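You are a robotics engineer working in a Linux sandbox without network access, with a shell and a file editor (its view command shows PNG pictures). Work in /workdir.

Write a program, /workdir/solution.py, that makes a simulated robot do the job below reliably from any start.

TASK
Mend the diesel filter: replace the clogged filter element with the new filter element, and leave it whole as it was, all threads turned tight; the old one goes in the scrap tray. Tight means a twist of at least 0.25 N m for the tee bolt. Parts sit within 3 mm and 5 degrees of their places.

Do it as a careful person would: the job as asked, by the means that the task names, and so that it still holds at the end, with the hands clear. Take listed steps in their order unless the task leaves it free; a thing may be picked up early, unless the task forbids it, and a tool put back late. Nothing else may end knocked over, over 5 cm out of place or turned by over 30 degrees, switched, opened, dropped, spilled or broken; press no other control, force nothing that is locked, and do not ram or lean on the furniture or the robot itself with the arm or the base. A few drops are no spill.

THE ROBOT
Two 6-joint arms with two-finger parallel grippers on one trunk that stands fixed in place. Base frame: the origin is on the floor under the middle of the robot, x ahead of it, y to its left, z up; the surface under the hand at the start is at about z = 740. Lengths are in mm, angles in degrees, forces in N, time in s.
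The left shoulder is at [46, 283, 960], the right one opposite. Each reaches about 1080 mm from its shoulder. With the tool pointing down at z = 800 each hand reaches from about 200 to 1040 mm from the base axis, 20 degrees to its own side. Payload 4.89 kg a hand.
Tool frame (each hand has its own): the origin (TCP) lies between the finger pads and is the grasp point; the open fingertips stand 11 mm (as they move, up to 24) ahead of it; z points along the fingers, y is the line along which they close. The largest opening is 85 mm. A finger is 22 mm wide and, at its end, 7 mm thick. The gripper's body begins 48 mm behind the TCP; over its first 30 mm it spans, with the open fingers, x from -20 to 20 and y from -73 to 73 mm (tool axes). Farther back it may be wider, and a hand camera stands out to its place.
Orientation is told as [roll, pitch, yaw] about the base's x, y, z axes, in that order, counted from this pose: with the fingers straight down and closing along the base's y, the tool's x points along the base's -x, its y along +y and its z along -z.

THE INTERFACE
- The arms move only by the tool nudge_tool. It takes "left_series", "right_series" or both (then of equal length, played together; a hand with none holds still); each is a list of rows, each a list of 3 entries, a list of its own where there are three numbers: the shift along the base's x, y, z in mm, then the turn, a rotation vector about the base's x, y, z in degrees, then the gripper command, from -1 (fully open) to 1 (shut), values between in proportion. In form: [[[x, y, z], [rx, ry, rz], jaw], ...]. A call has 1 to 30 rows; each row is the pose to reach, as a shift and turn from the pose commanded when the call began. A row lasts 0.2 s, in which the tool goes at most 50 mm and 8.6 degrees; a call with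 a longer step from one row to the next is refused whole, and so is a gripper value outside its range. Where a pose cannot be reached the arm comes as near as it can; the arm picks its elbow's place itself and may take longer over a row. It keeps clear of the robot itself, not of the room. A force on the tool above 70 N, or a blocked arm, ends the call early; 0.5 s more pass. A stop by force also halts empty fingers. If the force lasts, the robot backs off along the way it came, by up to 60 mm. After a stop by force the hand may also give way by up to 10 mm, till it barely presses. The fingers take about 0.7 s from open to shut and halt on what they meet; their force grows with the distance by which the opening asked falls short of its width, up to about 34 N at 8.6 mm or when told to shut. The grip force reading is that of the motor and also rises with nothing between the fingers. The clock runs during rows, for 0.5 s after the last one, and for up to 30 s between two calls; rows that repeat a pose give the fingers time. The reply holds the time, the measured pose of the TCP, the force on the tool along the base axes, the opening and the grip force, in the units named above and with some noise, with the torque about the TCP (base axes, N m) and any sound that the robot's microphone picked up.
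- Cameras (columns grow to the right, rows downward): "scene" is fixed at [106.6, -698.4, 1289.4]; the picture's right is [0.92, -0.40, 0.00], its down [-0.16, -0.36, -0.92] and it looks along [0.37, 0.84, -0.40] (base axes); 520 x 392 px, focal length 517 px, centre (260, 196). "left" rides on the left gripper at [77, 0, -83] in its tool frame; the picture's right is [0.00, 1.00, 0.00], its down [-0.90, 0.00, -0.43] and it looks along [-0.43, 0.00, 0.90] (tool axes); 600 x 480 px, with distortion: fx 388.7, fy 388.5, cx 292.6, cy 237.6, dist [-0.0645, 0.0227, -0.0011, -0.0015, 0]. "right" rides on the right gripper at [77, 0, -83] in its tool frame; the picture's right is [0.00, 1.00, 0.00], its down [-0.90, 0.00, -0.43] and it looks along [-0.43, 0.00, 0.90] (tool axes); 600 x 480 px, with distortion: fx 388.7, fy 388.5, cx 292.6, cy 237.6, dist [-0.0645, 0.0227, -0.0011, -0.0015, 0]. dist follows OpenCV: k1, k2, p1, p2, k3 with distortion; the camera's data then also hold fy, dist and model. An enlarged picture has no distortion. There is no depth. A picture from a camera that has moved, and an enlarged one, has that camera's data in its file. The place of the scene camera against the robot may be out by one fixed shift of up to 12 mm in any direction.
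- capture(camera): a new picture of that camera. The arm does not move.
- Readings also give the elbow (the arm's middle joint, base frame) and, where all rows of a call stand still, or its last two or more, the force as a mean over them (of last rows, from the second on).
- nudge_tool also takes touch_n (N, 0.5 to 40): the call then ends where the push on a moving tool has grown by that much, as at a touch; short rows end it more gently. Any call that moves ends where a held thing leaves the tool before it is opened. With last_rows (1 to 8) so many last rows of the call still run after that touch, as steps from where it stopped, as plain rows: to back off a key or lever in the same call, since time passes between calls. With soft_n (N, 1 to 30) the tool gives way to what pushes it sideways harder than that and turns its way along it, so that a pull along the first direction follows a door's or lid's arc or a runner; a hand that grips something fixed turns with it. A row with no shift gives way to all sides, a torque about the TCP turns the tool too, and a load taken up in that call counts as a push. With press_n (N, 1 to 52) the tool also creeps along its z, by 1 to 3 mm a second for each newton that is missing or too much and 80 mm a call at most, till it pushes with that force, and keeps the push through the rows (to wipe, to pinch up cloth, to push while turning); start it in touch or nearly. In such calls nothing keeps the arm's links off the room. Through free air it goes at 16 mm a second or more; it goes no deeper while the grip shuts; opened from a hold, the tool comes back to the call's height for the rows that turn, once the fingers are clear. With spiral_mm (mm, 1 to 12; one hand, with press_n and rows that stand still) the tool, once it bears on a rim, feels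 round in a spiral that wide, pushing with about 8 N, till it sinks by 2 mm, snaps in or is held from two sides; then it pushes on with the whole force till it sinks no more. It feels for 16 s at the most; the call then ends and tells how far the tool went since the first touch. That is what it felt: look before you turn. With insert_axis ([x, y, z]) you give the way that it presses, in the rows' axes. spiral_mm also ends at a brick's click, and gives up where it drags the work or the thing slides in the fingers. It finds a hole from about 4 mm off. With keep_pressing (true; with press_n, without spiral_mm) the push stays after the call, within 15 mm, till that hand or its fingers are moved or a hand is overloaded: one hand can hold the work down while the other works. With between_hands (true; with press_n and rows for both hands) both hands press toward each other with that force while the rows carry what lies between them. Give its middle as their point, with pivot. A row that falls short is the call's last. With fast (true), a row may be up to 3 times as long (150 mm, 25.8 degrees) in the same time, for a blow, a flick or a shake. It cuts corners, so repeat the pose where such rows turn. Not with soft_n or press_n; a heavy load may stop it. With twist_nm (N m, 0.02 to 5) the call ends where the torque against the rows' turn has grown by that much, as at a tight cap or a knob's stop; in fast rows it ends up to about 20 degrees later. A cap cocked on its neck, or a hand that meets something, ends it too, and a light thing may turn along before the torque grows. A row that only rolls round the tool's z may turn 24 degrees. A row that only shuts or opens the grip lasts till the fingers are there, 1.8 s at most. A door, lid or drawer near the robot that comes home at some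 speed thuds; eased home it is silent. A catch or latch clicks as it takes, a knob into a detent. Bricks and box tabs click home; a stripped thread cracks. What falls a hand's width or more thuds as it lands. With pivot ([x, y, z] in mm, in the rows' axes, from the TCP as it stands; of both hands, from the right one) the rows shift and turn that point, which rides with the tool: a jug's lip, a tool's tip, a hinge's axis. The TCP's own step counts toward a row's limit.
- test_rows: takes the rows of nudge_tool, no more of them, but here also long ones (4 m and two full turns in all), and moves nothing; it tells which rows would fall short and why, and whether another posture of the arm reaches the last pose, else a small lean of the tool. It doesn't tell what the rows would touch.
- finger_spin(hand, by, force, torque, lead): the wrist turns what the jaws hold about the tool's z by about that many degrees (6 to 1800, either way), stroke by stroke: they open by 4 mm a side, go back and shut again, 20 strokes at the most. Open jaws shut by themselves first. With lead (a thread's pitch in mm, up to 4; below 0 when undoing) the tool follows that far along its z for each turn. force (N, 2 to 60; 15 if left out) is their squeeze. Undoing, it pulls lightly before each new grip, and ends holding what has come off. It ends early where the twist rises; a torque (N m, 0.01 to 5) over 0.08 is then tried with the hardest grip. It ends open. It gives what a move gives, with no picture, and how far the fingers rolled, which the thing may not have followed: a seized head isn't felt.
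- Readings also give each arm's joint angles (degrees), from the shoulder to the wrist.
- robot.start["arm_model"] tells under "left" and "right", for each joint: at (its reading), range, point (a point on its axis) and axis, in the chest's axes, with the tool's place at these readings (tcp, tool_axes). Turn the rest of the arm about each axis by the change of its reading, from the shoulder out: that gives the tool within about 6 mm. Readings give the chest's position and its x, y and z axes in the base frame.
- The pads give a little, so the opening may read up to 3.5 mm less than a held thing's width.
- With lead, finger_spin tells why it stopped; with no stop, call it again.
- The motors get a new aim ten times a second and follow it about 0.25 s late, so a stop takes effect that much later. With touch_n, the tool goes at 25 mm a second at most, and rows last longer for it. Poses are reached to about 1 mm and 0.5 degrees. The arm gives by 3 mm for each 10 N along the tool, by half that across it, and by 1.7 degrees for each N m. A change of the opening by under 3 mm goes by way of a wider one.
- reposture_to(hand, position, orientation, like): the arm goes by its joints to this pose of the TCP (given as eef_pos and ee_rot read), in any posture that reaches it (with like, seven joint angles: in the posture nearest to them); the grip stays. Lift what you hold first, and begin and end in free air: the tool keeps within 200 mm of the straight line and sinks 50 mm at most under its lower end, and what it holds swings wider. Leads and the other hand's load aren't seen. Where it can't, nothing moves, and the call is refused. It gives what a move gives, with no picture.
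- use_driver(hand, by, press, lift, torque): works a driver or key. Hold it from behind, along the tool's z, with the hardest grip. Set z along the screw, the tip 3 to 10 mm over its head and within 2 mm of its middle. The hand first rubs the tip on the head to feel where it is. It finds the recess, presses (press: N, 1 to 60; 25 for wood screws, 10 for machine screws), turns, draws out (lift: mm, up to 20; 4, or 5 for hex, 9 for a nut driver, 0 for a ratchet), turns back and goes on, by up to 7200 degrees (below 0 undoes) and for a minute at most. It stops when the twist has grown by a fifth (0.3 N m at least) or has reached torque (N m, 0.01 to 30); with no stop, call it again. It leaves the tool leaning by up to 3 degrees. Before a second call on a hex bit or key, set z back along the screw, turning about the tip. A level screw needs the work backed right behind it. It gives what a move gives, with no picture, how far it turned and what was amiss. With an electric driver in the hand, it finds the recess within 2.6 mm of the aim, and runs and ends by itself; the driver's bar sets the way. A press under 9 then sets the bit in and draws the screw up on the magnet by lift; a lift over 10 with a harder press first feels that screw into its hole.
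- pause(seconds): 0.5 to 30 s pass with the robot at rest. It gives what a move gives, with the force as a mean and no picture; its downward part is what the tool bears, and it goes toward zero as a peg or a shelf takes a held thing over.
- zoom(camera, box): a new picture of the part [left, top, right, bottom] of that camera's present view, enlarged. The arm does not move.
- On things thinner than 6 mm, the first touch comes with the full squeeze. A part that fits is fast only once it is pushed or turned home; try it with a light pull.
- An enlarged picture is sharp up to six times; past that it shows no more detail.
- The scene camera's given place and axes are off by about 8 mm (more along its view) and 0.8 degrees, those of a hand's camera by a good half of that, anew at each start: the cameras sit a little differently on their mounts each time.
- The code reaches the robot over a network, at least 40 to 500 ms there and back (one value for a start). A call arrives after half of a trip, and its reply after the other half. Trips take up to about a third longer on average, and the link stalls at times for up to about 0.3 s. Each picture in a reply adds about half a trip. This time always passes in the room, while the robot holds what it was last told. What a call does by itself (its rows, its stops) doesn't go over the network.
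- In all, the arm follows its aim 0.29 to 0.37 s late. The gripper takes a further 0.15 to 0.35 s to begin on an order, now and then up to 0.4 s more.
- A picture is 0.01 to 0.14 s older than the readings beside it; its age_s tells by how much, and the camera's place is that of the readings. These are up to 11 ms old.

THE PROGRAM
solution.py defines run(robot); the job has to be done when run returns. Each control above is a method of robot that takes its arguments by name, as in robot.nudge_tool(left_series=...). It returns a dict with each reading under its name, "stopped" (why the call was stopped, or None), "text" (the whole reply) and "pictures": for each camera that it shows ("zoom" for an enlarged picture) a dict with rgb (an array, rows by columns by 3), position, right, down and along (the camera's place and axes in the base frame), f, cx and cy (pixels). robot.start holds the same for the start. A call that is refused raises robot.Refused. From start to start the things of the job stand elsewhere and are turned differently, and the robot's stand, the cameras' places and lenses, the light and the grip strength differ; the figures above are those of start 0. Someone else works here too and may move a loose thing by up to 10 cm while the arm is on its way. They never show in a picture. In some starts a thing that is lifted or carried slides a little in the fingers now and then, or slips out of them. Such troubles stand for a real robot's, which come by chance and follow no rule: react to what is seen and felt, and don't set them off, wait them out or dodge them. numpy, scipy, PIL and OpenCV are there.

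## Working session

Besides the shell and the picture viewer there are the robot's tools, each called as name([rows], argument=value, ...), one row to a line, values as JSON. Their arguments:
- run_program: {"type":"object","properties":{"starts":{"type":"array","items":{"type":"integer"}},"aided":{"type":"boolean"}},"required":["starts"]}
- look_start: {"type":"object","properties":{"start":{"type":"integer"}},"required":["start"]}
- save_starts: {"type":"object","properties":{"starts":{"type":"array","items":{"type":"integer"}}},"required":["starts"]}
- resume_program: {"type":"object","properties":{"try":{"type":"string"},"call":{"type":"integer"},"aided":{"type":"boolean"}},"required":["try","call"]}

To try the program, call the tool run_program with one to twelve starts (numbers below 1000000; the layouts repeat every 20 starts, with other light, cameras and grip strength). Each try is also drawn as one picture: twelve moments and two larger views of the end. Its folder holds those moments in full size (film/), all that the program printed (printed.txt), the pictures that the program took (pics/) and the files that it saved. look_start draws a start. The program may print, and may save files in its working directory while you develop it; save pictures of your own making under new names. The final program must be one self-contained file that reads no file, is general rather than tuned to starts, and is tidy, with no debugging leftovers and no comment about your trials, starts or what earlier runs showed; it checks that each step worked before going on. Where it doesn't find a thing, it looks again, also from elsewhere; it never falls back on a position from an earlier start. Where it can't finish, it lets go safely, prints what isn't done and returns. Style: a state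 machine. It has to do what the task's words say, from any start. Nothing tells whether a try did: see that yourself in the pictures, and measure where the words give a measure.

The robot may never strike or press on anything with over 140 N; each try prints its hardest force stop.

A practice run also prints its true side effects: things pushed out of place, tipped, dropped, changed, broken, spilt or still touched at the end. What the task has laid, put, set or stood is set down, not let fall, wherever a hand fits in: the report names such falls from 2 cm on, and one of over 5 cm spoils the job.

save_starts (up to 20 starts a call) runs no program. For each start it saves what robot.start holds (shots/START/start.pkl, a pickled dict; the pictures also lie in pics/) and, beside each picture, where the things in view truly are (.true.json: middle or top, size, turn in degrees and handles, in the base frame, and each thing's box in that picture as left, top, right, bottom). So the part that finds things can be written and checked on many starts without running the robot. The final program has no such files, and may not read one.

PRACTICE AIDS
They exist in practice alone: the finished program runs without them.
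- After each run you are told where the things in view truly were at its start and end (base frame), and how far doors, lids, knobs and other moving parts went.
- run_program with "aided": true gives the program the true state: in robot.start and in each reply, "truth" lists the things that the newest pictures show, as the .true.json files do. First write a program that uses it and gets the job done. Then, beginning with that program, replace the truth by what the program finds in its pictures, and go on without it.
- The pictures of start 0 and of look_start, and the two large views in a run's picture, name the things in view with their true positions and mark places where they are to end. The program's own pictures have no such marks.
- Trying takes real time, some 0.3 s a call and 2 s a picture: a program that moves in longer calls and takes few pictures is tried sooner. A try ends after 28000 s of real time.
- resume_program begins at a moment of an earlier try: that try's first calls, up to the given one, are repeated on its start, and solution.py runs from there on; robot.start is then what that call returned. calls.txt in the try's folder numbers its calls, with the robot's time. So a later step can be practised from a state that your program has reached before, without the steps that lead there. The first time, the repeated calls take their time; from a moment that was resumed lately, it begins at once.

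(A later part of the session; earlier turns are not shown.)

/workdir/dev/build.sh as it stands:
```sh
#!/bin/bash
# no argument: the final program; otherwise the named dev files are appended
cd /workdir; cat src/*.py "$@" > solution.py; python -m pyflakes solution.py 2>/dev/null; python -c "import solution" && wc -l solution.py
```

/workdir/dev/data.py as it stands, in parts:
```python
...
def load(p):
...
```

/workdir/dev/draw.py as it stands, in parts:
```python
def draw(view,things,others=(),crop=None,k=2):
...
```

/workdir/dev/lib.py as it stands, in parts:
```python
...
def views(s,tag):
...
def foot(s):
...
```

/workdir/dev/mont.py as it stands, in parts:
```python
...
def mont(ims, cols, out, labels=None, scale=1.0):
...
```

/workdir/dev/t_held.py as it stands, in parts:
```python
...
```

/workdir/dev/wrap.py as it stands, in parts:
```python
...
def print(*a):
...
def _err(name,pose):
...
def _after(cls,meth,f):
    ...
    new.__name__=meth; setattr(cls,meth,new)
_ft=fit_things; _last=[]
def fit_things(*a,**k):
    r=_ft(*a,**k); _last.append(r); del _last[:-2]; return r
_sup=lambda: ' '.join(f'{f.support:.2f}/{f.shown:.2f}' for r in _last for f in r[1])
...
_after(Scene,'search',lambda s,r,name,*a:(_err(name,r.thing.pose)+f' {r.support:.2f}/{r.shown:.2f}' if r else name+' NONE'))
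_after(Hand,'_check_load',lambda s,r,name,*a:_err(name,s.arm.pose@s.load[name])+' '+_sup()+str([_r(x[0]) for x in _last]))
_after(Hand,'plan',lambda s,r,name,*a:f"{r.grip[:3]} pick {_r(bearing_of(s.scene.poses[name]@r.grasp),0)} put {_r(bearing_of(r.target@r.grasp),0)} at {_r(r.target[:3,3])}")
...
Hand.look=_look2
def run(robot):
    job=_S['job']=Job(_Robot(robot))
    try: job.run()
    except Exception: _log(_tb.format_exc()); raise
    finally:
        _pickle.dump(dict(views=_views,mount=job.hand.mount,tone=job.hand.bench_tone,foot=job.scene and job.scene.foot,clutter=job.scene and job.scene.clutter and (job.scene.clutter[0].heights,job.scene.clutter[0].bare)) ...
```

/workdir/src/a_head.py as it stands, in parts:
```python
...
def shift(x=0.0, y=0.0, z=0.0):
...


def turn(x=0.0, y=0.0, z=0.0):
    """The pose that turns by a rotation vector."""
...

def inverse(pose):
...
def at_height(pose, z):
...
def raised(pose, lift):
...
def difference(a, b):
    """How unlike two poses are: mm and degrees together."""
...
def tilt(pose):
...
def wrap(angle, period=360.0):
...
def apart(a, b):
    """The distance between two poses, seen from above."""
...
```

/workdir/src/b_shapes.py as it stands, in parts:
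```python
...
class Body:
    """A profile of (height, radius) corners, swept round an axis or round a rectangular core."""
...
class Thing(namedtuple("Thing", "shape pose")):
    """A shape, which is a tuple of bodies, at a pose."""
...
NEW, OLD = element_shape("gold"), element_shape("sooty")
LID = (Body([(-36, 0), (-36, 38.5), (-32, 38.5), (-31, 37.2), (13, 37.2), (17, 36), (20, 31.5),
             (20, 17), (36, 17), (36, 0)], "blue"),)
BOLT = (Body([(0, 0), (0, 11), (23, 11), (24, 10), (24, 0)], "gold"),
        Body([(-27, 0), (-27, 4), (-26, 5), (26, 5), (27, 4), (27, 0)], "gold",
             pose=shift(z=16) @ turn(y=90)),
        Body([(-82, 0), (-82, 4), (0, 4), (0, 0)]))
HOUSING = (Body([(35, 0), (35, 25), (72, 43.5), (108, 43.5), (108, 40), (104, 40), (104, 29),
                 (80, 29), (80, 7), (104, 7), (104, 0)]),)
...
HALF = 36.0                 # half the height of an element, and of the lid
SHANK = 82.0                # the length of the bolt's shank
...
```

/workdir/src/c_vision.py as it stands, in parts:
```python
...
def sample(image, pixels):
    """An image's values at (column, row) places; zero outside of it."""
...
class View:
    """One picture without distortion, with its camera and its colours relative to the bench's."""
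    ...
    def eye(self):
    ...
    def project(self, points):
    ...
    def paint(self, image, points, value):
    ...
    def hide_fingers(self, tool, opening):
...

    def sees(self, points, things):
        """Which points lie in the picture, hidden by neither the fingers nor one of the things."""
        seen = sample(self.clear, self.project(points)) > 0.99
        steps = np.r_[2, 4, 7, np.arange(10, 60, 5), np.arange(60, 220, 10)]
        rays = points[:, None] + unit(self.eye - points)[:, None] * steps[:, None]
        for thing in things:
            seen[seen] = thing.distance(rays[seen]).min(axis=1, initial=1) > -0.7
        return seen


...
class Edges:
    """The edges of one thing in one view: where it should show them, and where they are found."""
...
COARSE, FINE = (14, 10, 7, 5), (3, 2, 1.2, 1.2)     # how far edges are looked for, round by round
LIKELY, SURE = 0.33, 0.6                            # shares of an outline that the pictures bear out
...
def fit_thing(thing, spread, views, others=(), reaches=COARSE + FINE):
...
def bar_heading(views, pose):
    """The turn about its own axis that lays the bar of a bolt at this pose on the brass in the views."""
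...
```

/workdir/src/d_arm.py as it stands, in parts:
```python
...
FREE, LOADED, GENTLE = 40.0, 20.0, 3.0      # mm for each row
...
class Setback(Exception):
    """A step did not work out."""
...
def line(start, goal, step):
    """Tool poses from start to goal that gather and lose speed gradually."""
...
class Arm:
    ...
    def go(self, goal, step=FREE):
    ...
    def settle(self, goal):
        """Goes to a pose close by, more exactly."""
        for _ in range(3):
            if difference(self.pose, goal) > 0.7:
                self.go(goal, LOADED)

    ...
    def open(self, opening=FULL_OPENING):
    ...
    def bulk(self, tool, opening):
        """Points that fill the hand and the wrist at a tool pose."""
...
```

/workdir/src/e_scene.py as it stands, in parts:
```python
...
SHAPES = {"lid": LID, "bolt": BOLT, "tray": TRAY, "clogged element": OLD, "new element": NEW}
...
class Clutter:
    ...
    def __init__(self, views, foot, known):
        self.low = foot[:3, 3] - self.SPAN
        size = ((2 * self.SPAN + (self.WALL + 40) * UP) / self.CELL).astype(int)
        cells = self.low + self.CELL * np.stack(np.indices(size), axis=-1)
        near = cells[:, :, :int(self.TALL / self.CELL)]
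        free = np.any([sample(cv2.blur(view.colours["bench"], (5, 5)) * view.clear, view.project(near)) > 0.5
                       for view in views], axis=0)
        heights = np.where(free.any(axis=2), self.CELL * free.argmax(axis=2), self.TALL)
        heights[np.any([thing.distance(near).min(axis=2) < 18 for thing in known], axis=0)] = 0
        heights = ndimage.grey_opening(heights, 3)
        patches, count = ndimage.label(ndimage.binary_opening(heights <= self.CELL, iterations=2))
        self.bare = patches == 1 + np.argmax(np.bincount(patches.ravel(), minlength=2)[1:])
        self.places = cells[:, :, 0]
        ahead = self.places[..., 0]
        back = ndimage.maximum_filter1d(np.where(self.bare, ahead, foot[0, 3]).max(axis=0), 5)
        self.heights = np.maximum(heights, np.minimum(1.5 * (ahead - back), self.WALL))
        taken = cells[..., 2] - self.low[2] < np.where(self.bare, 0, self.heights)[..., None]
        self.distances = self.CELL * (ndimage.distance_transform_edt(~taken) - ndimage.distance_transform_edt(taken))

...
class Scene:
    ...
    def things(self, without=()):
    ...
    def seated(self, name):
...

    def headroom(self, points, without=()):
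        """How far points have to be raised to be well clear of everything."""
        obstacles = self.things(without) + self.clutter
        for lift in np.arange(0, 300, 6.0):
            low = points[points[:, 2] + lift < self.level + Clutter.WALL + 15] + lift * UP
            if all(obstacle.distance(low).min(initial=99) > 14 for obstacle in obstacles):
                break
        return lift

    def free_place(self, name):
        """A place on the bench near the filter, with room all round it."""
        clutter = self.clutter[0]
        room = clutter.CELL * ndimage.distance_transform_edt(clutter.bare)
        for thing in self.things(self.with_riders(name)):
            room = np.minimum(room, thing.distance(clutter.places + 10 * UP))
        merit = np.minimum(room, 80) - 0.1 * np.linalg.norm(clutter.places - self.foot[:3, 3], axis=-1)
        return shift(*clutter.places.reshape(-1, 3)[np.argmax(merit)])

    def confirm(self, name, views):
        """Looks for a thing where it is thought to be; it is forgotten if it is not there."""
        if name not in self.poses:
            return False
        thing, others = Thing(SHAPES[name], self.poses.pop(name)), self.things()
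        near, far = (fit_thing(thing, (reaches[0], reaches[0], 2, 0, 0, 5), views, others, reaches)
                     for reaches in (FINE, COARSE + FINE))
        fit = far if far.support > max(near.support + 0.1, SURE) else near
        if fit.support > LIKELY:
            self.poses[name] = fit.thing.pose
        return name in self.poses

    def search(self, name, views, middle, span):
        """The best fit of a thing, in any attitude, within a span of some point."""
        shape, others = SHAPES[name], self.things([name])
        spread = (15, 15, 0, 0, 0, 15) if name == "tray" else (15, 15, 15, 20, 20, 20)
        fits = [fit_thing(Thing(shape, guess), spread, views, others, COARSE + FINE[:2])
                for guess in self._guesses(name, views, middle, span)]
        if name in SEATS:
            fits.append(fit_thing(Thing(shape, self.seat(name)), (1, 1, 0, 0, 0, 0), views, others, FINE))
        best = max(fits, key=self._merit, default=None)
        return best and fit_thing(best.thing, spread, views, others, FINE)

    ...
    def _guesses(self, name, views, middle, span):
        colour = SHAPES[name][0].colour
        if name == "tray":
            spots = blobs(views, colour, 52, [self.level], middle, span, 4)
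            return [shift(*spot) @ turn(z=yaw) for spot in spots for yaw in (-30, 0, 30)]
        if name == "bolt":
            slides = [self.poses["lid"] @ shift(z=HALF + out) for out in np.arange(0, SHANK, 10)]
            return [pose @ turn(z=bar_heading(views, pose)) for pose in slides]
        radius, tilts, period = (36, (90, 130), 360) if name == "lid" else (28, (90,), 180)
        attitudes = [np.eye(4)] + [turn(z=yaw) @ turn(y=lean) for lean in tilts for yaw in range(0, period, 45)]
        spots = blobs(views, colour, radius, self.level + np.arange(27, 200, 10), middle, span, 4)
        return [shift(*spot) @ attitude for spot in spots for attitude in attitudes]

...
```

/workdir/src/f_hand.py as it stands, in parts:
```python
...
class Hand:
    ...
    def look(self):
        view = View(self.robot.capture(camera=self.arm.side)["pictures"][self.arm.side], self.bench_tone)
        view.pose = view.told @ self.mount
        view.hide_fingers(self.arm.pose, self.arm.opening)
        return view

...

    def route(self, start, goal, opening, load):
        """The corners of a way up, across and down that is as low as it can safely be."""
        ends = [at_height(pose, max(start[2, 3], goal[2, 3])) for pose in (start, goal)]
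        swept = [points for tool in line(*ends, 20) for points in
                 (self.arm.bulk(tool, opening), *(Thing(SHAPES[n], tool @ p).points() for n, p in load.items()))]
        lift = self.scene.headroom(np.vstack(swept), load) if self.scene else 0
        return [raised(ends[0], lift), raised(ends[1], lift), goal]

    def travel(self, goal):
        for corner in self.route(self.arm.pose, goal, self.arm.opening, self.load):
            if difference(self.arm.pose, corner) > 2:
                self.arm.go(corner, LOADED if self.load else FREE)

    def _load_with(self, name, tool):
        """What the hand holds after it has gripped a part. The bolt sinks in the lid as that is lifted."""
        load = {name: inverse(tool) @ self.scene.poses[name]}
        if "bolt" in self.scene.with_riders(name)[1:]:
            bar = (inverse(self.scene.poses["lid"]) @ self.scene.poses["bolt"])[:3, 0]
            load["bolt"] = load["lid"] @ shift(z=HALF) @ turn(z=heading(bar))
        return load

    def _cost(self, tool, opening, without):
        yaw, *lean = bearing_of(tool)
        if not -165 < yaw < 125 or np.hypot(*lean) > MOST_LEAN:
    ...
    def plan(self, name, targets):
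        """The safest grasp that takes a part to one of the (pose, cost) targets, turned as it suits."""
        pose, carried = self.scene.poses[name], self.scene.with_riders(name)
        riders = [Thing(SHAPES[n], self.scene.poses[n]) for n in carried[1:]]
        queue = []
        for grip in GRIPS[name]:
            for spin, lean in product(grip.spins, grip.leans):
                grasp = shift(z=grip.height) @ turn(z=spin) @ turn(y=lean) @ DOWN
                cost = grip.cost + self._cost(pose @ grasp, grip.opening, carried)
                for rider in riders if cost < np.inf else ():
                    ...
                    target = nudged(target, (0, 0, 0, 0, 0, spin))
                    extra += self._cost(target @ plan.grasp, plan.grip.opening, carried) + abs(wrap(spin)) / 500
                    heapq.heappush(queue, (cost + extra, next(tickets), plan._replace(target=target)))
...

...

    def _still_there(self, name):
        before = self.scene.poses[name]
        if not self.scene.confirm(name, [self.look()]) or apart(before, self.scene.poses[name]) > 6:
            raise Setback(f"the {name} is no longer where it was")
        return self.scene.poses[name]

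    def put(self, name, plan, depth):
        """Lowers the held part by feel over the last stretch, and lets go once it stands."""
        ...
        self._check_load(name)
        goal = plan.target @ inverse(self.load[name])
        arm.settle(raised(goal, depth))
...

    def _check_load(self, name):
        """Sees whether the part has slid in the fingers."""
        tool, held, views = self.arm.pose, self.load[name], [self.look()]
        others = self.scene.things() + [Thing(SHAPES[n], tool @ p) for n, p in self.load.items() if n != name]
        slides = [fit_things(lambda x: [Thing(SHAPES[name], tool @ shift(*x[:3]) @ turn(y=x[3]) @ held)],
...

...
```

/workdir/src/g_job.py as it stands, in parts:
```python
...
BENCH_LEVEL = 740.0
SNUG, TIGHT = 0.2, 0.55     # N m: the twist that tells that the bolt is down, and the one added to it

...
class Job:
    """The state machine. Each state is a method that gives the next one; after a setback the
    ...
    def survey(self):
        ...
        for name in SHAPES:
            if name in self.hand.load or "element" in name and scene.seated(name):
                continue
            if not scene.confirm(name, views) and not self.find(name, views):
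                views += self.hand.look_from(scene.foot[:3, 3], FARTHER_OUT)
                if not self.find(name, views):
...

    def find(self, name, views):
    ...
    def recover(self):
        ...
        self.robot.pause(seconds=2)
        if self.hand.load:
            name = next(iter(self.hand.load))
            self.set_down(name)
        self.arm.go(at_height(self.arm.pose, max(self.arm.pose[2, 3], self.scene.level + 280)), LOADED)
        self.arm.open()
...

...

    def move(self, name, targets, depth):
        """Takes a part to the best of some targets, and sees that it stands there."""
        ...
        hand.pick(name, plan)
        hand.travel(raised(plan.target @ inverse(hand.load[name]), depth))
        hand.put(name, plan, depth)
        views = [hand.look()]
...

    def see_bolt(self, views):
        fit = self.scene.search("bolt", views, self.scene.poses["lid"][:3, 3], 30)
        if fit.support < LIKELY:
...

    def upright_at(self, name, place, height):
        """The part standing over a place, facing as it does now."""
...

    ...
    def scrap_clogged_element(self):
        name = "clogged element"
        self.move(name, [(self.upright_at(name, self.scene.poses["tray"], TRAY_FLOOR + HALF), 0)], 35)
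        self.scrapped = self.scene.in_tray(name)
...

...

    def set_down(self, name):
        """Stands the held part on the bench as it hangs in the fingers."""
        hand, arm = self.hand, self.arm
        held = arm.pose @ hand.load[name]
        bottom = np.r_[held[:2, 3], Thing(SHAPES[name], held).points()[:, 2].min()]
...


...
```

```bash
cd /workdir && grep -n -B2 -A2 "twist_nm': 0.55" runs/014_start0/log.txt | cut -c1-200 | head -48; grep -A14 -m1 '## tighten' runs/014_start0/log.txt | cut -c1-180; grep -B9 -m1 'search bolt' runs/014_start0/log.txt | cut -c1-180
```

```text
340-299 637.4 2  [470.1, 90.1, 944.1] [0.0, -0.2, 90.0] F [-0.43, 0.07, 0.15] T -0.01 o 21.9   
341-300 641.3 18 {'twist_nm': 0.2} [470.0, 89.8, 943.6] [0.0, -0.3, -73.0] F [0.0, -0.2, 1.8] T -0.1 o 21.7 ): the torque grew by the amount  bolt[470, 90, 887]y117t0
342:301 646.1 29 {'twist_nm': 0.55} [470.0, 90.0, 943.5] [-0.1, -0.3, -109.2] F [0.8, 1.2, 0.2] T -0.27 o 22.0 ): the torque grew by the amount  bolt[470, 90, 887]y97t0
343-302 648.0 1  [470.0, 89.9, 943.5] [-0.1, -0.3, -108.6] F [0.22, 0.06, -0.08] T 0.01 o 70.2   
344-303 650.3 7  [470.2, 89.8, 1008.6] [-0.1, -0.3, -108.6] F [0.6, 0.6, 0.2] T 0.02 o 70.2   
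--
529-477 1051.6 2  [470.0, 89.3, 944.1] [0.0, 0.0, 90.1] F [0.0, -0.07, 0.23] T -0.06 o 21.9   
530-478 1053.8 18 {'twist_nm': 0.2} [469.7, 89.7, 943.9] [0.1, 0.0, 30.3] F [0.5, 0.5, 0.6] T -0.14 o 21.9 : the torque grew by the amount   bolt[470, 90, 887]y-147t0
531:479 1059.6 29 {'twist_nm': 0.55} [469.7, 90.0, 943.8] [0.1, 0.1, -9.3] F [0.3, 0.8, 0.6] T -0.13 o 21.9 ): the torque grew by the amount  bolt[470, 90, 887]y-163t0
532-480 1061.4 1  [469.7, 89.9, 943.8] [0.1, 0.1, -8.9] F [0.34, 0.15, 0.02] T -0.02 o 70.1   
533-481 1063.6 7  [469.4, 89.9, 1009.3] [0.1, 0.1, -8.9] F [1.0, 0.2, 0.3] T -0.02 o 70.1   
--
727-664 1476.2 2  [470.1, 90.1, 943.7] [0.1, 0.1, 89.9] F [0.18, 0.03, 0.31] T -0.03 o 22.2   
728-665 1478.1 17 {'twist_nm': 0.2} [469.6, 89.7, 943.5] [0.0, 0.2, 34.9] F [-2.0, -0.7, -0.3] T -0.08 o 21.8 : the torque grew by the amount   bolt[470, 90, 887]y-135t0
729:666 1483.3 29 {'twist_nm': 0.55} [470.3, 90.1, 943.4] [-0.1, 0.2, -1.3] F [-0.2, 0.7, -0.4] T -0.24 o 22.0 ): the torque grew by the amount  bolt[470, 90, 887]y-155t0
730-667 1485.2 1  [470.3, 90.0, 943.5] [-0.1, 0.2, -0.3] F [0.06, 0.1, 0.04] T -0.01 o 70.5   
731-668 1487.5 7  [469.7, 90.2, 1008.3] [-0.1, 0.2, -0.3] F [-0.2, -0.4, 0.3] T 0.0 o 70.5   
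--
923-849 1896.6 2  [470.2, 89.7, 944.7] [-0.1, -0.4, 90.0] F [0.1, 0.07, 0.48] T 0.02 o 21.9   
924-850 1898.6 17 {'twist_nm': 0.2} [469.9, 89.8, 944.4] [-0.2, -0.2, 31.5] F [-2.0, -0.1, -0.2] T -0.08 o 22.1 : the torque grew by the amount   bolt[470, 90, 887]y-142t0
925:851 1904.4 29 {'twist_nm': 0.55} [470.2, 90.0, 944.4] [-0.1, -0.3, -7.4] F [0.5, 0.2, 1.0] T -0.27 o 22.1 ): the torque grew by the amount  bolt[470, 90, 887]y-161t0
926-852 1906.3 1  [470.2, 89.9, 944.4] [-0.1, -0.4, -6.5] F [0.26, -0.09, 0.09] T -0.04 o 69.9   
927-853 1908.6 7  [470.0, 90.6, 1009.2] [-0.1, -0.4, -6.5] F [-0.5, -0.5, 0.2] T 0.02 o 69.9   
--
1138-1053 2354.7 2  [470.1, 89.9, 944.8] [0.3, -0.1, 89.9] F [0.39, 0.13, 0.35] T 0.02 o 21.9   
1139-1054 2357.0 17 {'twist_nm': 0.2} [469.9, 89.9, 944.4] [0.1, -0.2, 14.0] F [-0.5, 0.1, 0.3] T -0.09 o 21.9 : the torque grew by the amount   bolt[470, 90, 887]y19t0
1140:1055 2363.2 29 {'twist_nm': 0.55} [470.0, 90.0, 944.4] [0.0, -0.3, -25.6] F [0.4, 0.1, -0.3] T -0.23 o 21.9 ): the torque grew by the amount  bolt[470, 90, 887]y0t0
1141-1056 2365.1 1  [470.0, 90.0, 944.4] [0.0, -0.3, -25.2] F [0.0, 0.11, -0.08] T 0.01 o 70.8   
1142-1057 2367.3 7  [470.0, 90.0, 1009.5] [0.0, -0.3, -25.2] F [0.1, -0.4, -0.4] T 0.02 o 70.8   
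--
1340-1244 2785.4 2  [470.0, 90.2, 944.1] [0.0, 0.0, 90.0] F [-0.34, -0.04, 0.32] T 0.06 o 21.9   
1341-1245 2788.1 18 {'twist_nm': 0.2} [470.2, 90.0, 943.7] [0.0, -0.1, -1.6] F [0.1, -0.2, -0.1] T -0.09 o 21.9 ): the torque grew by the amount  bolt[470, 90, 887]y3t0
1342:1246 2793.5 29 {'twist_nm': 0.55} [470.5, 89.8, 943.6] [-0.2, -0.3, -41.5] F [0.7, 1.4, -0.1] T -0.14 o 21.9 ): the torque grew by the amount  bolt[470, 90, 887]y-15t0
1343-1247 2795.4 1  [470.5, 89.7, 943.7] [-0.2, -0.3, -41.0] F [-0.01, 0.06, -0.01] T 0.02 o 70.8   
1344-1248 2797.6 7  [470.9, 89.2, 1008.3] [-0.2, -0.3, -41.0] F [0.1, -0.2, 1.4] T 0.03 o 70.8   
--
1527-1420 3193.1 2  [470.0, 89.6, 944.3] [-0.1, 0.0, 89.9] F [1.27, -0.06, -0.01] T 0.05 o 22.2   
1528-1421 3194.9 17 {'twist_nm': 0.2} [469.7, 89.8, 944.1] [-0.1, -0.1, 44.9] F [0.7, 0.2, 0.8] T -0.2 o 22.2 : the torque grew by the amount   bolt[470, 90, 887]y44t0
1529:1422 3200.3 29 {'twist_nm': 0.55} [469.5, 89.8, 944.0] [0.3, 0.1, 4.8] F [0.6, 0.0, -0.2] T -0.18 o 22.2 ): the torque grew by the amount  bolt[470, 90, 887]y31t0
1530-1423 3202.0 1  [469.5, 89.8, 944.0] [0.3, 0.1, 5.3] F [0.11, 0.22, -0.16] T 0.0 o 69.9   
1531-1424 3204.2 7  [469.5, 89.9, 1009.2] [0.3, 0.1, 5.3] F [0.0, 0.2, 0.9] T -0.02 o 69.9   
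## tighten bolt
227 457.2 1  [468.9, 90.4, 1005.8] [0.4, 0.3, -35.7] F [0.07, -0.01, -0.06] T 0.01 o 70.5   
228 462.8 23  [470.4, 89.7, 1005.8] [-0.2, -0.2, 119.7] F [0.6, -0.7, -0.6] T -0.02 o 70.5   
229 464.4 4  [470.5, 89.3, 981.4] [0.2, 0.1, 120.1] F [-0.2, -1.1, 0.2] T 0.03 o 70.5   
230 468.1 14 {'touch_n': 4.0} [469.0, 90.4, 946.3] [-0.1, 0.5, 119.6] F [-0.4, 0.1, 0.3] T -0.05 o 70.5   
231 469.7 4  [470.0, 90.1, 946.4] [-0.2, -0.2, 119.6] F [-0.2, 0.7, -0.8] T -0.01 o 70.5   
232 471.8 2  [470.0, 90.1, 946.5] [-0.1, -0.2, 119.6] F [-0.05, -0.19, 0.01] T 0.0 o 21.9   
233 476.7 20 {'twist_nm': 0.2} [470.1, 89.9, 945.8] [-0.1, -0.2, -90.4] F [-0.14, 0.2, 2.92] T 0.03 o 21.9   bolt[470, 90, 894]y-89t0
234 478.5 1  [470.8, 89.6, 944.6] [-0.2, -0.2, -90.0] F [0.0, -0.11, 0.77] T -0.03 o 70.1   
235 481.6 11  [470.4, 89.9, 944.7] [0.0, -0.3, 90.1] F [0.19, -0.04, 0.11] T -0.01 o 70.1   
236 483.3 4  [469.4, 90.3, 945.7] [0.0, -0.3, 90.0] F [0.4, 0.3, -0.3] T 0.02 o 70.1   
237 485.0 4  [470.0, 90.0, 945.1] [0.2, 0.2, 90.0] F [-0.5, 0.4, -1.3] T 0.03 o 70.1   
238 487.0 2  [469.9, 89.9, 945.1] [0.1, 0.2, 90.0] F [-0.43, -0.11, 0.14] T 0.03 o 22.0   
239 491.3 17 {'twist_nm': 0.2} [470.1, 90.4, 944.6] [0.1, 0.3, -90.3] F [0.64, 3.1, 2.63] T 0.04 o 22.0   bolt[470, 90, 893]y91t0
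240 493.6 1  [470.1, 90.4, 944.6] [0.1, 0.3, -90.4] F [0.08, 0.13, 0.07] T -0.02 o 70.7   
126 260.1 4  [470.1, 89.3, 952.3] [0.1, -0.2, -89.9] F [-0.6, 0.1, 0.2] T -0.03 o 70.3   
127 261.8 4  [470.5, 90.3, 952.5] [0.3, 0.2, -89.9] F [0.0, -0.6, 0.0] T 0.0 o 70.3   
128 263.5 4  [469.6, 89.7, 951.9] [-0.2, 0.0, -90.2] F [0.3, 0.1, -0.8] T 0.02 o 70.3   
129 265.8 2  [470.1, 89.7, 952.0] [-0.1, 0.0, -90.2] F [1.03, -0.09, 0.05] T 0.02 o 22.0   
130 268.9 11  [469.8, 90.1, 954.6] [-0.1, -0.1, 90.0] F [0.16, 0.18, -1.36] T -0.01 o 22.0   bolt[470, 90, 897]y92t0
131 270.5 4  [469.7, 89.9, 953.0] [-0.1, -0.2, 90.0] F [1.6, 2.0, -1.5] T -0.02 o 22.0   bolt[470, 90, 896]y92t0
132 272.4 1  [469.7, 89.8, 952.9] [-0.1, -0.2, 90.0] F [0.35, 0.5, -0.05] T 0.01 o 71.0   bolt[470, 90, 894]y92t0
133 274.6 7  [469.4, 89.9, 1018.7] [-0.2, -0.2, 90.0] F [-0.3, 0.1, 0.4] T 0.04 o 71.0   
134 picture 14 
    search bolt [469.8, 93.9, 891.7] tilt 3.0 yaw 92 err [-0.2, 3.9, -2.3] true tilt 0 0.79/1.00 (0.3s)
```

```bash
cd /workdir && cat > dev/clut.py <<'E'
exec(open('dev/lib.py').read())
ims=[]
for r in sys.argv[1:]:
    h,b=pickle.load(open(r+'/state.pkl','rb'))['clutter']
    im=cv2.applyColorMap(np.clip(h*2,0,255).astype(np.uint8),cv2.COLORMAP_JET); im[b]=(255,255,255); im[55,80]=0
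    ims.append(cv2.resize(im[::-1,::-1],None,fx=3,fy=3,interpolation=0))
mont(ims,min(len(ims),4),'view/a.png',[r[-9:] for r in sys.argv[1:]])
E
python dev/clut.py runs/014_start0
```

```text
(no output)
```

View /workdir/view/a.png

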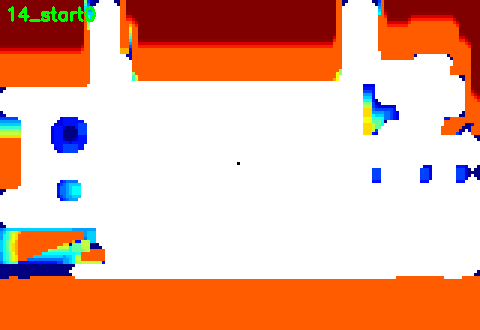

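```bash
cd /workdir && cat >> dev/lib.py <<'E'
def runviews(run):
    st=pickle.load(open(run+'/state.pkl','rb')); out={}
    for d in st['views']:
        f=f"{run}/pics/{d['pic']:03d}_left.png"
        if not glob.glob(f): continue
        out[d['pic']]=(f,d)
    def get(k):
        f,d=out[k]; v=View(load(f),st['tone']); v.pose=v.told@st['mount']; v.hide_fingers(d['tool'],d['opening']); v.__dict__.update(d); return v
    return st,get,sorted(out)
E
ls runs/014_start0/pics | head -8
python - <<'E'
import re
L=open('runs/014_start0/log.txt').read().split('\n'); last=None
for l in L:
    m=re.search(r'bolt\[.*?\]y(-?\d+)',l)
    if m: last=int(m[1])
    if '## tighten' in l: e=last
    if "0.2}" in l and 'torque' in l: s=last
    if "0.55}" in l: print(e,(e-s+180)%360-180,(e-last+180)%360-180)
E
```

```text
000_left.json
000_left.png
000_right.json
000_right.png
000_scene.json
000_scene.png
002_scene.json
002_scene.png
121 4 24
-116 31 47
-115 20 40
-114 28 47
64 45 64
67 64 82
70 26 39
```

```bash
cd /workdir && python - <<'E'
s=open('dev/lib.py').read()
s=s.replace('''    for d in st['views']:
        f=f"{run}/pics/{d['pic']:03d}_left.png"
        if not glob.glob(f): continue
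        out[d['pic']]=(f,d)''','''    fs=sorted(glob.glob(run+'/pics/*_left.png'),key=lambda f:int(f.split('/')[-1].split('_')[0]))[1:]
    for f,d in zip(fs,st['views']): out[d['pic']]=(f,d)''')
open('dev/lib.py','w').write(s)
E
cat > dev/t_a.py <<'E'
exec(open('dev/lib.py').read())
st,get,ks=runviews('runs/014_start0'); print(len(ks),len(st['views']))
ims=[]
for k in (7,9):
    v=get(k); ims+=[v.rgb.astype(np.uint8)[:,:,::-1],(v.colours['bench']*255).astype(np.uint8)]
for k in (17,18):
    v=get(k); c=v.true['lid'][0]; b=v.true['bolt']
    im=draw(v,[Thing(LID,shift(*c)),Thing(BOLT,shift(*b[0])@shift(z=29)@turn(z=b[1]))],[],None,3); p=(v.project(np.array(c)+[0,0,20])*3).astype(int); ims.append(cv2.getRectSubPix(im,(600,480),(int(p[0]),int(p[1]))))
mont([ims[i] for i in (0,1,4,2,3,5)],3,'view/a.png')
E
python dev/t_a.py
```

```text
60 60
```

View /workdir/view/a.png

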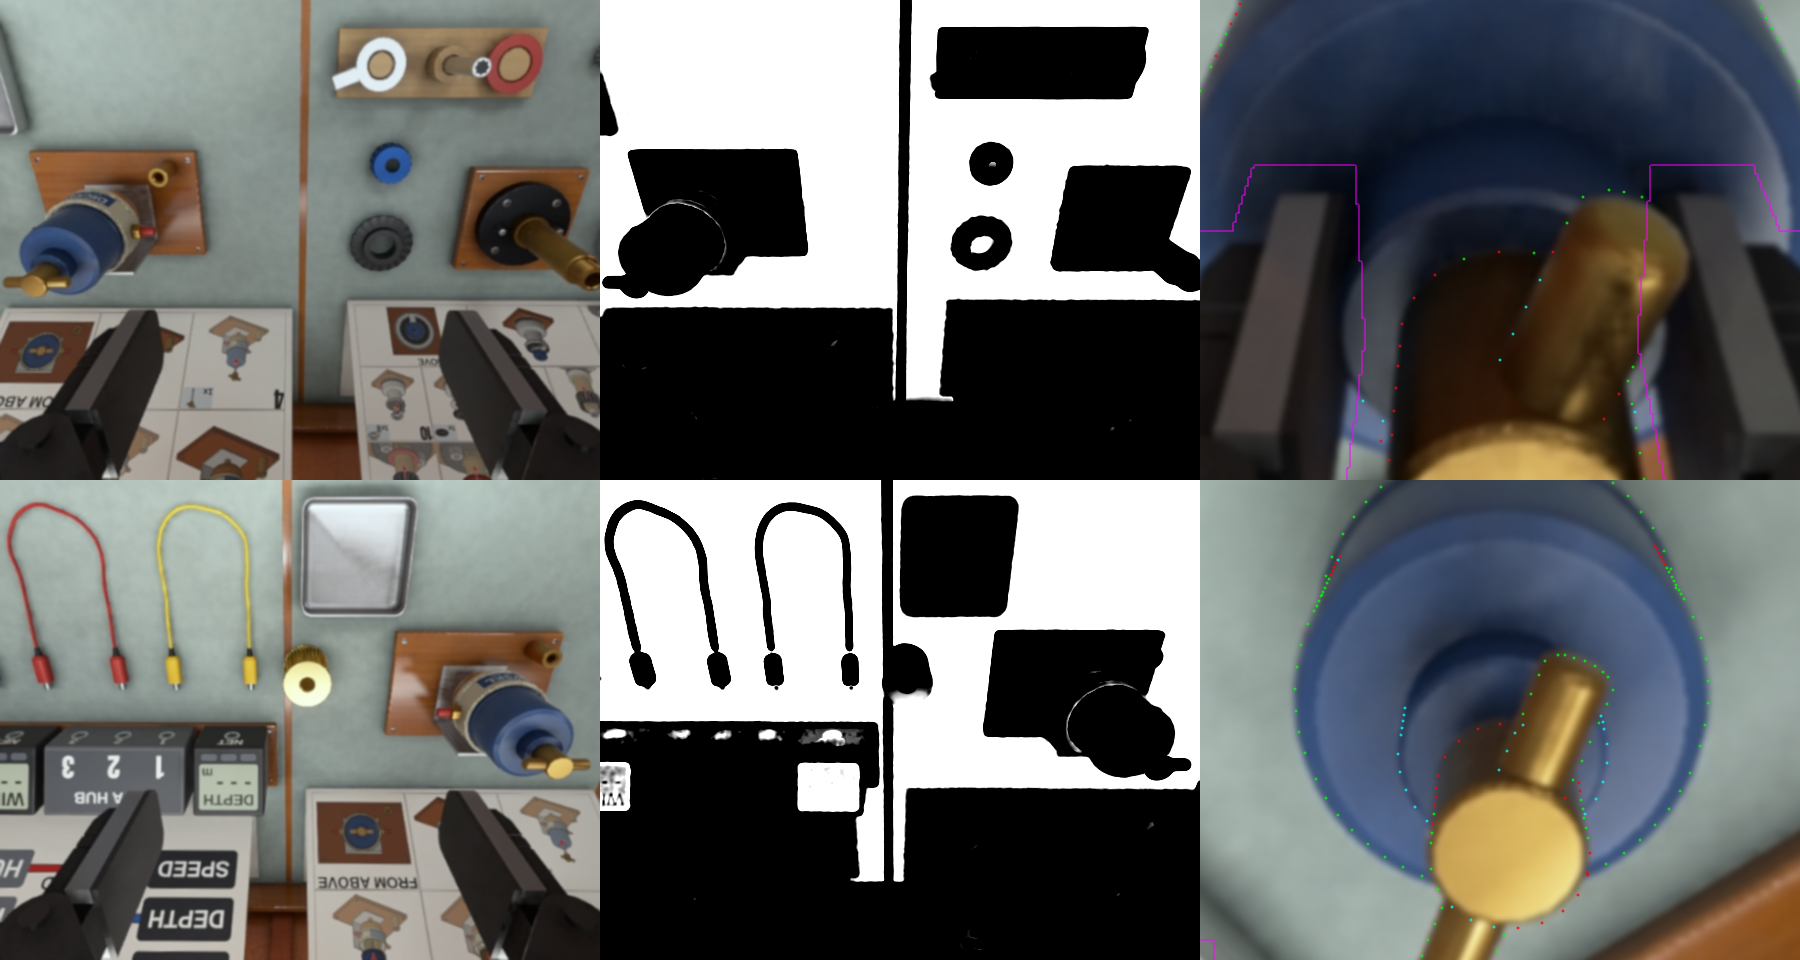

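```bash
cd /workdir && cat > dev/t_prof.py <<'E'
exec(open('dev/lib.py').read())
from collections import defaultdict
for name,shape,tags in(('lid',LID,('see lid','held lid')),('bolt',BOLT,('cal',))):
  D=defaultdict(list)
  for s in range(1,13):
    for tag in tags:
      for v in views(s,tag):
        c=np.array(v.true[name][0]); pose=shift(*c)@(shift(z=29)@turn(z=90) if name=='bolt' else np.eye(4))
        e=Edges(v,Thing(shape,pose),[Thing(HOUSING,foot(s))],2.5)
        for p,off,m,o in zip(e.points,e.off,e.merit,e.outer):
            if m>0.25: D[(tag,abs(c[2]-880)<2,round(p[2]) if name=='lid' else round(p[2]/4)*4,round(np.hypot(*p[:2]),1) if name=='lid' else min(12,round(np.hypot(*p[:2]))))].append(off/e.scale)
  for k in sorted(D):
    if len(D[k])>60: print(k,len(D[k]),np.round(np.percentile(D[k],[25,50,75]),2))
E
python dev/t_prof.py | sed 's/np.float64//g; s/np.//g'
```

```text
('held lid', False_, -36, (38.5)) 783 [-0.46 -0.19  0.08]
('held lid', False_, -32, (38.5)) 227 [-0.3   0.06  0.4 ]
('held lid', False_, -29, (37.2)) 84 [0.29 0.85 1.22]
('held lid', False_, -26, (37.2)) 83 [0.24 0.83 1.18]
('held lid', False_, -23, (37.2)) 82 [0.15 0.86 1.19]
('held lid', False_, -20, (37.2)) 79 [-0.37  0.52  0.92]
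('held lid', False_, -17, (37.2)) 76 [-0.89 -0.36  0.34]
('held lid', False_, -14, (37.2)) 70 [-0.37  0.    0.29]
('held lid', False_, -11, (37.2)) 64 [-0.44 -0.1   0.23]
('held lid', False_, 17, (36.0)) 326 [0.29 0.92 1.42]
('held lid', False_, 22, (17.0)) 84 [-0.25  0.09  0.38]
('held lid', False_, 25, (17.0)) 84 [-0.21  0.15  0.39]
('held lid', False_, 28, (17.0)) 84 [-0.28  0.09  0.43]
('held lid', False_, 31, (17.0)) 80 [-0.39 -0.06  0.36]
('held lid', False_, 34, (17.0)) 76 [-0.45 -0.03  0.3 ]
('held lid', False_, 36, (17.0)) 62 [-0.99 -0.35  0.18]
('held lid', True_, -36, (38.5)) 210 [-1.78 -1.09 -0.57]
('held lid', True_, -32, (38.5)) 63 [-0.42  0.19  0.7 ]
('held lid', True_, 17, (36.0)) 101 [-0.05  0.51  1.2 ]
('see lid', False_, -36, (38.5)) 412 [-0.15  0.1   0.37]
('see lid', False_, -32, (38.5)) 124 [0.11 0.33 0.63]
('see lid', False_, 13, (37.2)) 289 [-0.35 -0.04  0.28]
('see lid', False_, 17, (36.0)) 523 [0.13 0.45 0.78]
('see lid', False_, 36, (17.0)) 398 [-0.75 -0.47 -0.07]
('see lid', True_, -36, (38.5)) 335 [-0.73 -0.06  0.59]
('see lid', True_, -32, (38.5)) 110 [-1.09 -0.59 -0.01]
('see lid', True_, 13, (37.2)) 256 [-0.39 -0.09  0.2 ]
('see lid', True_, 17, (36.0)) 520 [0.33 0.58 0.89]
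('see lid', True_, 36, (17.0)) 383 [-1.33 -0.92 -0.37]
('cal', False_, 0, 11) 135 [-1.55 -1.1   0.01]
('cal', False_, 12, 11) 73 [-1.18 -0.62 -0.21]
('cal', False_, 12, 12) 144 [-0.57 -0.35 -0.14]
('cal', False_, 16, 11) 148 [-1.39 -1.04 -0.55]
('cal', False_, 16, 12) 1364 [-0.42 -0.16  0.05]
('cal', False_, 20, 11) 116 [-1.17 -1.   -0.46]
('cal', False_, 20, 12) 576 [-0.98 -0.35 -0.05]
('cal', False_, 24, 11) 716 [-1.13 -0.94 -0.68]
```

```bash
cd /workdir && python - <<'E'
s=open('src/b_shapes.py').read()
a=s.index("LID = (Body("); b=s.index("        Body([(-27, 0)")
s=s[:a]+'''LID = (Body([(-36, 0), (-36, 38.5), (-32, 38.5), (-31, 37.3), (16, 37.3), (20, 32), (20, 17),
             (35, 17), (36, 15.7), (36, 0)], "blue"),)
BOLT = (Body([(0, 0), (0, 10.5), (22.5, 10.5), (24, 9.5), (24, 0)], "gold"),
'''+s[b:]
open('src/b_shapes.py','w').write(s)
E
python dev/t_cal2.py | sed 's/\[[^]]*\] [0-9.]* \[[^]]*\] \[[^]]*\]//'; python dev/t_prof.py | sed 's/np.float64//g; s/np.//g' | grep -v 37.3; python dev/t_held.py lid;python dev/t_held.py new
```

```text
1  [-0.03  0.14 -0.12] -90.4 -0.3 [0.76 0.78 0.95] 0.9
2  [ 0.17 -0.51 -0.54] 90.0 0.0 [0.85 0.8  0.96] 0.9
3  [ 0.43 -0.16 -0.64] -90.2 -0.2 [0.81 0.8  0.93] 0.8
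4  [-0.03  0.02 -1.01] -89.9 0.1 [0.77 0.81 0.97] 0.8
5  [ 0.35 -0.16 -0.83] 89.8 -0.2 [0.85 0.76 0.94] 0.8
6  [-0.42 -0.03 -0.5 ] -90.3 -0.2 [0.87 0.84 0.97] 0.8
7  [ 0.07 -0.56 -0.68] 89.6 -0.3 [0.82 0.81 0.94] 0.8
8  [ 0.19  0.05 -0.26] -90.1 0.0 [0.81 0.81 0.97] 0.8
9  [ 0.06 -0.04 -0.85] -90.1 -0.0 [0.78 0.83 0.95] 0.8
10  [ 0.19 -0.54 -0.48] -89.8 0.1 [0.83 0.8  0.96] 0.8
11  [ 0.13 -0.49 -0.53] -90.3 -0.3 [0.79 0.76 0.93] 0.8
12  [-0.01 -0.05 -0.74] -90.1 -0.1 [0.83 0.83 0.95] 0.8
('held lid', False_, -36, (38.5)) 782 [-0.34 -0.04  0.25]
('held lid', False_, -32, (38.5)) 225 [-0.21  0.11  0.45]
('held lid', False_, 22, (17.0)) 84 [-0.21  0.16  0.42]
('held lid', False_, 25, (17.0)) 84 [-0.19  0.2   0.45]
('held lid', False_, 28, (17.0)) 84 [-0.25  0.16  0.41]
('held lid', False_, 31, (17.0)) 80 [-0.32  0.03  0.42]
('held lid', False_, 35, (17.0)) 91 [-0.55 -0.04  0.33]
('held lid', True_, -36, (38.5)) 210 [-1.67 -1.05 -0.5 ]
('held lid', True_, -32, (38.5)) 65 [-0.31  0.25  0.77]
('see lid', False_, -36, (38.5)) 413 [-0.08  0.17  0.45]
('see lid', False_, -32, (38.5)) 126 [0.12 0.39 0.64]
('see lid', False_, 35, (17.0)) 399 [-0.63 -0.3   0.09]
('see lid', True_, -36, (38.5)) 337 [-0.68 -0.06  0.51]
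('see lid', True_, -32, (38.5)) 109 [-1.05 -0.52  0.16]
('see lid', True_, 35, (17.0)) 385 [-1.1  -0.68 -0.1 ]
('cal', False_, 0, 10) 160 [-1.31 -0.73 -0.01]
('cal', False_, 8, 10) 62 [-1.61 -0.58 -0.14]
('cal', False_, 12, 10) 74 [-1.57 -0.63 -0.22]
('cal', False_, 12, 12) 144 [-0.46 -0.16  0.01]
('cal', False_, 16, 10) 253 [-0.94 -0.48 -0.11]
('cal', False_, 16, 12) 1361 [-0.4  -0.16  0.05]
('cal', False_, 20, 10) 113 [-0.64 -0.46 -0.18]
('cal', False_, 20, 12) 583 [-0.92 -0.38 -0.09]
('cal', False_, 24, 10) 706 [-0.57 -0.39 -0.14]
[-0.03 -0.01 -0.91  0.08  0.06  0.77] [0.96 0.33 0.94 1.18 0.3  0.12] [-3.85 -0.78 -4.86 -5.2  -0.55  0.46] [0.98 0.69 1.15 2.78 1.01 0.98]
[-0.09 -0.02 -0.   -0.47  0.1   0.98] [0.6  0.32 0.49 0.51 0.22 0.02] [-1.83 -0.72 -0.82 -2.51 -0.28  0.92] [0.8  0.61 1.04 0.05 0.6  1.  ]
```

```bash
cd /workdir && cat > dev/ed.py <<'E'
def sub(f,*pairs):
    p=[x for x in __import__('glob').glob('/workdir/src/*.py') if x.split('/')[-1].startswith(f)][0] if len(f)==1 else f
    s=open(p).read()
    for a,b in zip(pairs[::2],pairs[1::2]):
        if isinstance(a,tuple):
            i=s.index(a[0]); j=s.index(a[1],i) if a[1] else len(s); s=s[:i]+b+s[j:]
        else:
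            assert s.count(a)==1,(s.count(a),a); s=s.replace(a,b)
    open(p,'w').write(s)
E
python - <<'E'
exec(open('dev/ed.py').read())
sub('c','''    def sees(self''','''    def bare_bench(self):
        """Where the bench shows; small patches of its colour are something else."""
        patches, _ = ndimage.label(cv2.blur(self.colours["bench"], (5, 5)) * self.clear > 0.5)
        large = np.bincount(patches.ravel()) > 0.04 * patches.size
        return (large[patches] & (patches > 0)).astype(np.float32)

    def sees(self''')
sub('e',("        free = np.any([sample(cv2","        heights = np.where"),'''        free = np.any([sample(view.bare_bench(), view.project(near)) > 0.5 for view in views], axis=0)
''',"patches, count =","patches, _ =",
("        merit = np.minimum(room, 80)","        return shift(*clutter"),'''        offsets = clutter.places - self.foot[:3, 3]
        merit = np.minimum(room, 75) - 0.1 * np.linalg.norm(offsets, axis=-1) + 0.2 * np.minimum(offsets[..., 0], 0)
''','"""A place on the bench near the filter, with room all round it."""','"""A place near the filter with room all round it, away from the bench\'s front edge."""',
("    def confirm(","    def search("),'''    def confirm(self, name, views, least=LIKELY):
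        """Looks for a thing where it is thought to be; it is forgotten if it is not there."""
        if name not in self.poses:
            return False
        thing, others = Thing(SHAPES[name], self.poses.pop(name)), self.things()
        rest = (2, 0, 0, 5) if tilt(thing.pose) > 4 else (0, 0, 0, 5 * (name == "tray"))
        near, far = (fit_thing(thing, (reaches[0], reaches[0], *rest), views, others, reaches)
                     for reaches in (FINE, COARSE + FINE))
        fit = far if far.support > max(near.support + 0.1, SURE) else near
        if fit.support > least:
            self.poses[name] = fit.thing.pose
        return name in self.poses

    def see_bolt_in_lid(self, views):
        """Looks for the bolt in the lid's hole, however far it stands out and however it is turned."""
        self.poses.pop("bolt", None)
        fits = []
        for out in np.arange(0, SHANK, 10):
            pose = self.poses["lid"] @ shift(z=HALF + out)
            pose = pose @ turn(z=bar_heading(views, pose))
            fits += fit_things(lambda x: [Thing(BOLT, pose @ shift(*x[:3]) @ turn(z=x[3]))],
                               (out / 30, out / 30, 5, 10), views, self.things(), (5,) + FINE)[1]
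        best = max(fits, key=self._merit)
        if best.support > 0.45:
            self.poses["bolt"] = best.thing.pose
        return "bolt" in self.poses

''',
('''        if name == "bolt":
            slides''',"        radius, tilts"),'''        if name == "bolt":
            return []
''')
sub('d',"for _ in range(3):\n            if difference(self.pose, goal) > 0.7:","for _ in range(2):\n            if difference(self.pose, goal) > 1.2:")
sub('f',"abs(wrap(spin)) / 500","abs(wrap(spin)) / 200",
("    def put(","        goal = plan.target"),'''    def put(self, name, plan, depth, into=None):
        """Carries the held part to its target, lowers it by feel over the last depth and lets go."""
        arm = self.arm
        self.travel(raised(plan.target @ inverse(self.load[name]), depth))
        self._check_load(name)
        if into:
            self._still_there(into)
''',
"        view.hide_fingers(self.arm.pose, self.arm.opening)\n","        view.hide_fingers(self.arm.pose, self.arm.opening)\n",
("    def _still_there","            raise Setback(f\"the {name} is no longer"),'''    def _still_there(self, name):
        before, view = self.scene.poses[name], self.look()
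        for held in self._held(self.arm.pose):
            view.paint(view.clear, held.points(), 0)
        if not self.scene.confirm(name, [view]) or apart(before, self.scene.poses[name]) > 6:
''',
("    def route(","    def _load_with"),'''    def travel(self, goal):
        """Goes up, across and down, no higher than it takes to clear everything."""
        arm = self.arm
        ends = [at_height(pose, max(arm.pose[2, 3], goal[2, 3])) for pose in (arm.pose, goal)]
        swept = [points for tool in line(*ends, 20)
                 for points in (arm.bulk(tool, arm.opening), *(held.points() for held in self._held(tool)))]
        lift = self.scene.headroom(np.vstack(swept)) if self.scene else 0
        for corner in (raised(ends[0], lift), raised(ends[1], lift), goal):
            if difference(arm.pose, corner) > 2:
                arm.go(corner, LOADED if self.load else FREE)

    def _held(self, tool, without=()):
        return [Thing(SHAPES[name], tool @ pose) for name, pose in self.load.items() if name not in without]

''',"[Thing(SHAPES[n], tool @ p) for n, p in self.load.items() if n != name]","self._held(tool, [name])")
sub('e',"def headroom(self, points, without=()):","def headroom(self, points):","obstacles = self.things(without) + self.clutter","obstacles = self.things() + self.clutter")
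sub('g',"SNUG, TIGHT = 0.2, 0.55 ","SNUG, TIGHT = 0.2, 0.75 ",
('''            if name in self.hand.load or''','''                views += '''),'''            if "element" in name and scene.seated(name) or name == "bolt" and scene.see_bolt_in_lid(views):
                continue
            if not scene.confirm(name, views, SURE) and not self.find(name, views):
''',
'''        if self.hand.load:
            name = next(iter(self.hand.load))
            self.set_down(name)
''','''        self.set_down()
''','''        if self.hand.load:
            self.set_down(next(iter(self.hand.load)))
''','''        self.set_down()
''',
("    def set_down(","        held = arm.pose"),'''    def set_down(self):
        """Stands whatever is still held on the bench, as it hangs in the fingers."""
        hand, arm = self.hand, self.arm
        if not (hand.load and arm.held_width):
            hand.load = {}
            return
        name = next(iter(hand.load))
''',
"def move(self, name, targets, depth):","def move(self, name, targets, depth, into=None):",
'''        hand.travel(raised(plan.target @ inverse(hand.load[name]), depth))
        hand.put(name, plan, depth)''','''        hand.put(name, plan, depth, into)''',
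"TRAY_FLOOR + HALF), 0)], 35)","TRAY_FLOOR + HALF), 0)], 35, \"tray\")",
("        fit = self.scene.search(\"bolt\"","    def upright_at"),'''        if not self.scene.see_bolt_in_lid(views):
            raise Setback("the bolt is not to be seen in the lid")

''')
sub('dev/wrap.py',"_after(Hand,'_check_load'","_after(Scene,'see_bolt_in_lid',lambda s,r,*a:(_err('bolt',s.poses['bolt']) if r else 'NOT THERE')+f\" {max(f.support for r in _last9 for f in r[1]):.2f}\")\n_after(Hand,'_check_load'",
"_last=[]","_last=[]; _last9=[]","del _last[:-2];","del _last[:-2]; _last9.append(r); del _last9[:-9];","def run(robot):\n","def run(robot):\n    Job.MOST_SETBACKS=2\n")
E
dev/build.sh dev/wrap.py
```

```text
1279 solution.py
```

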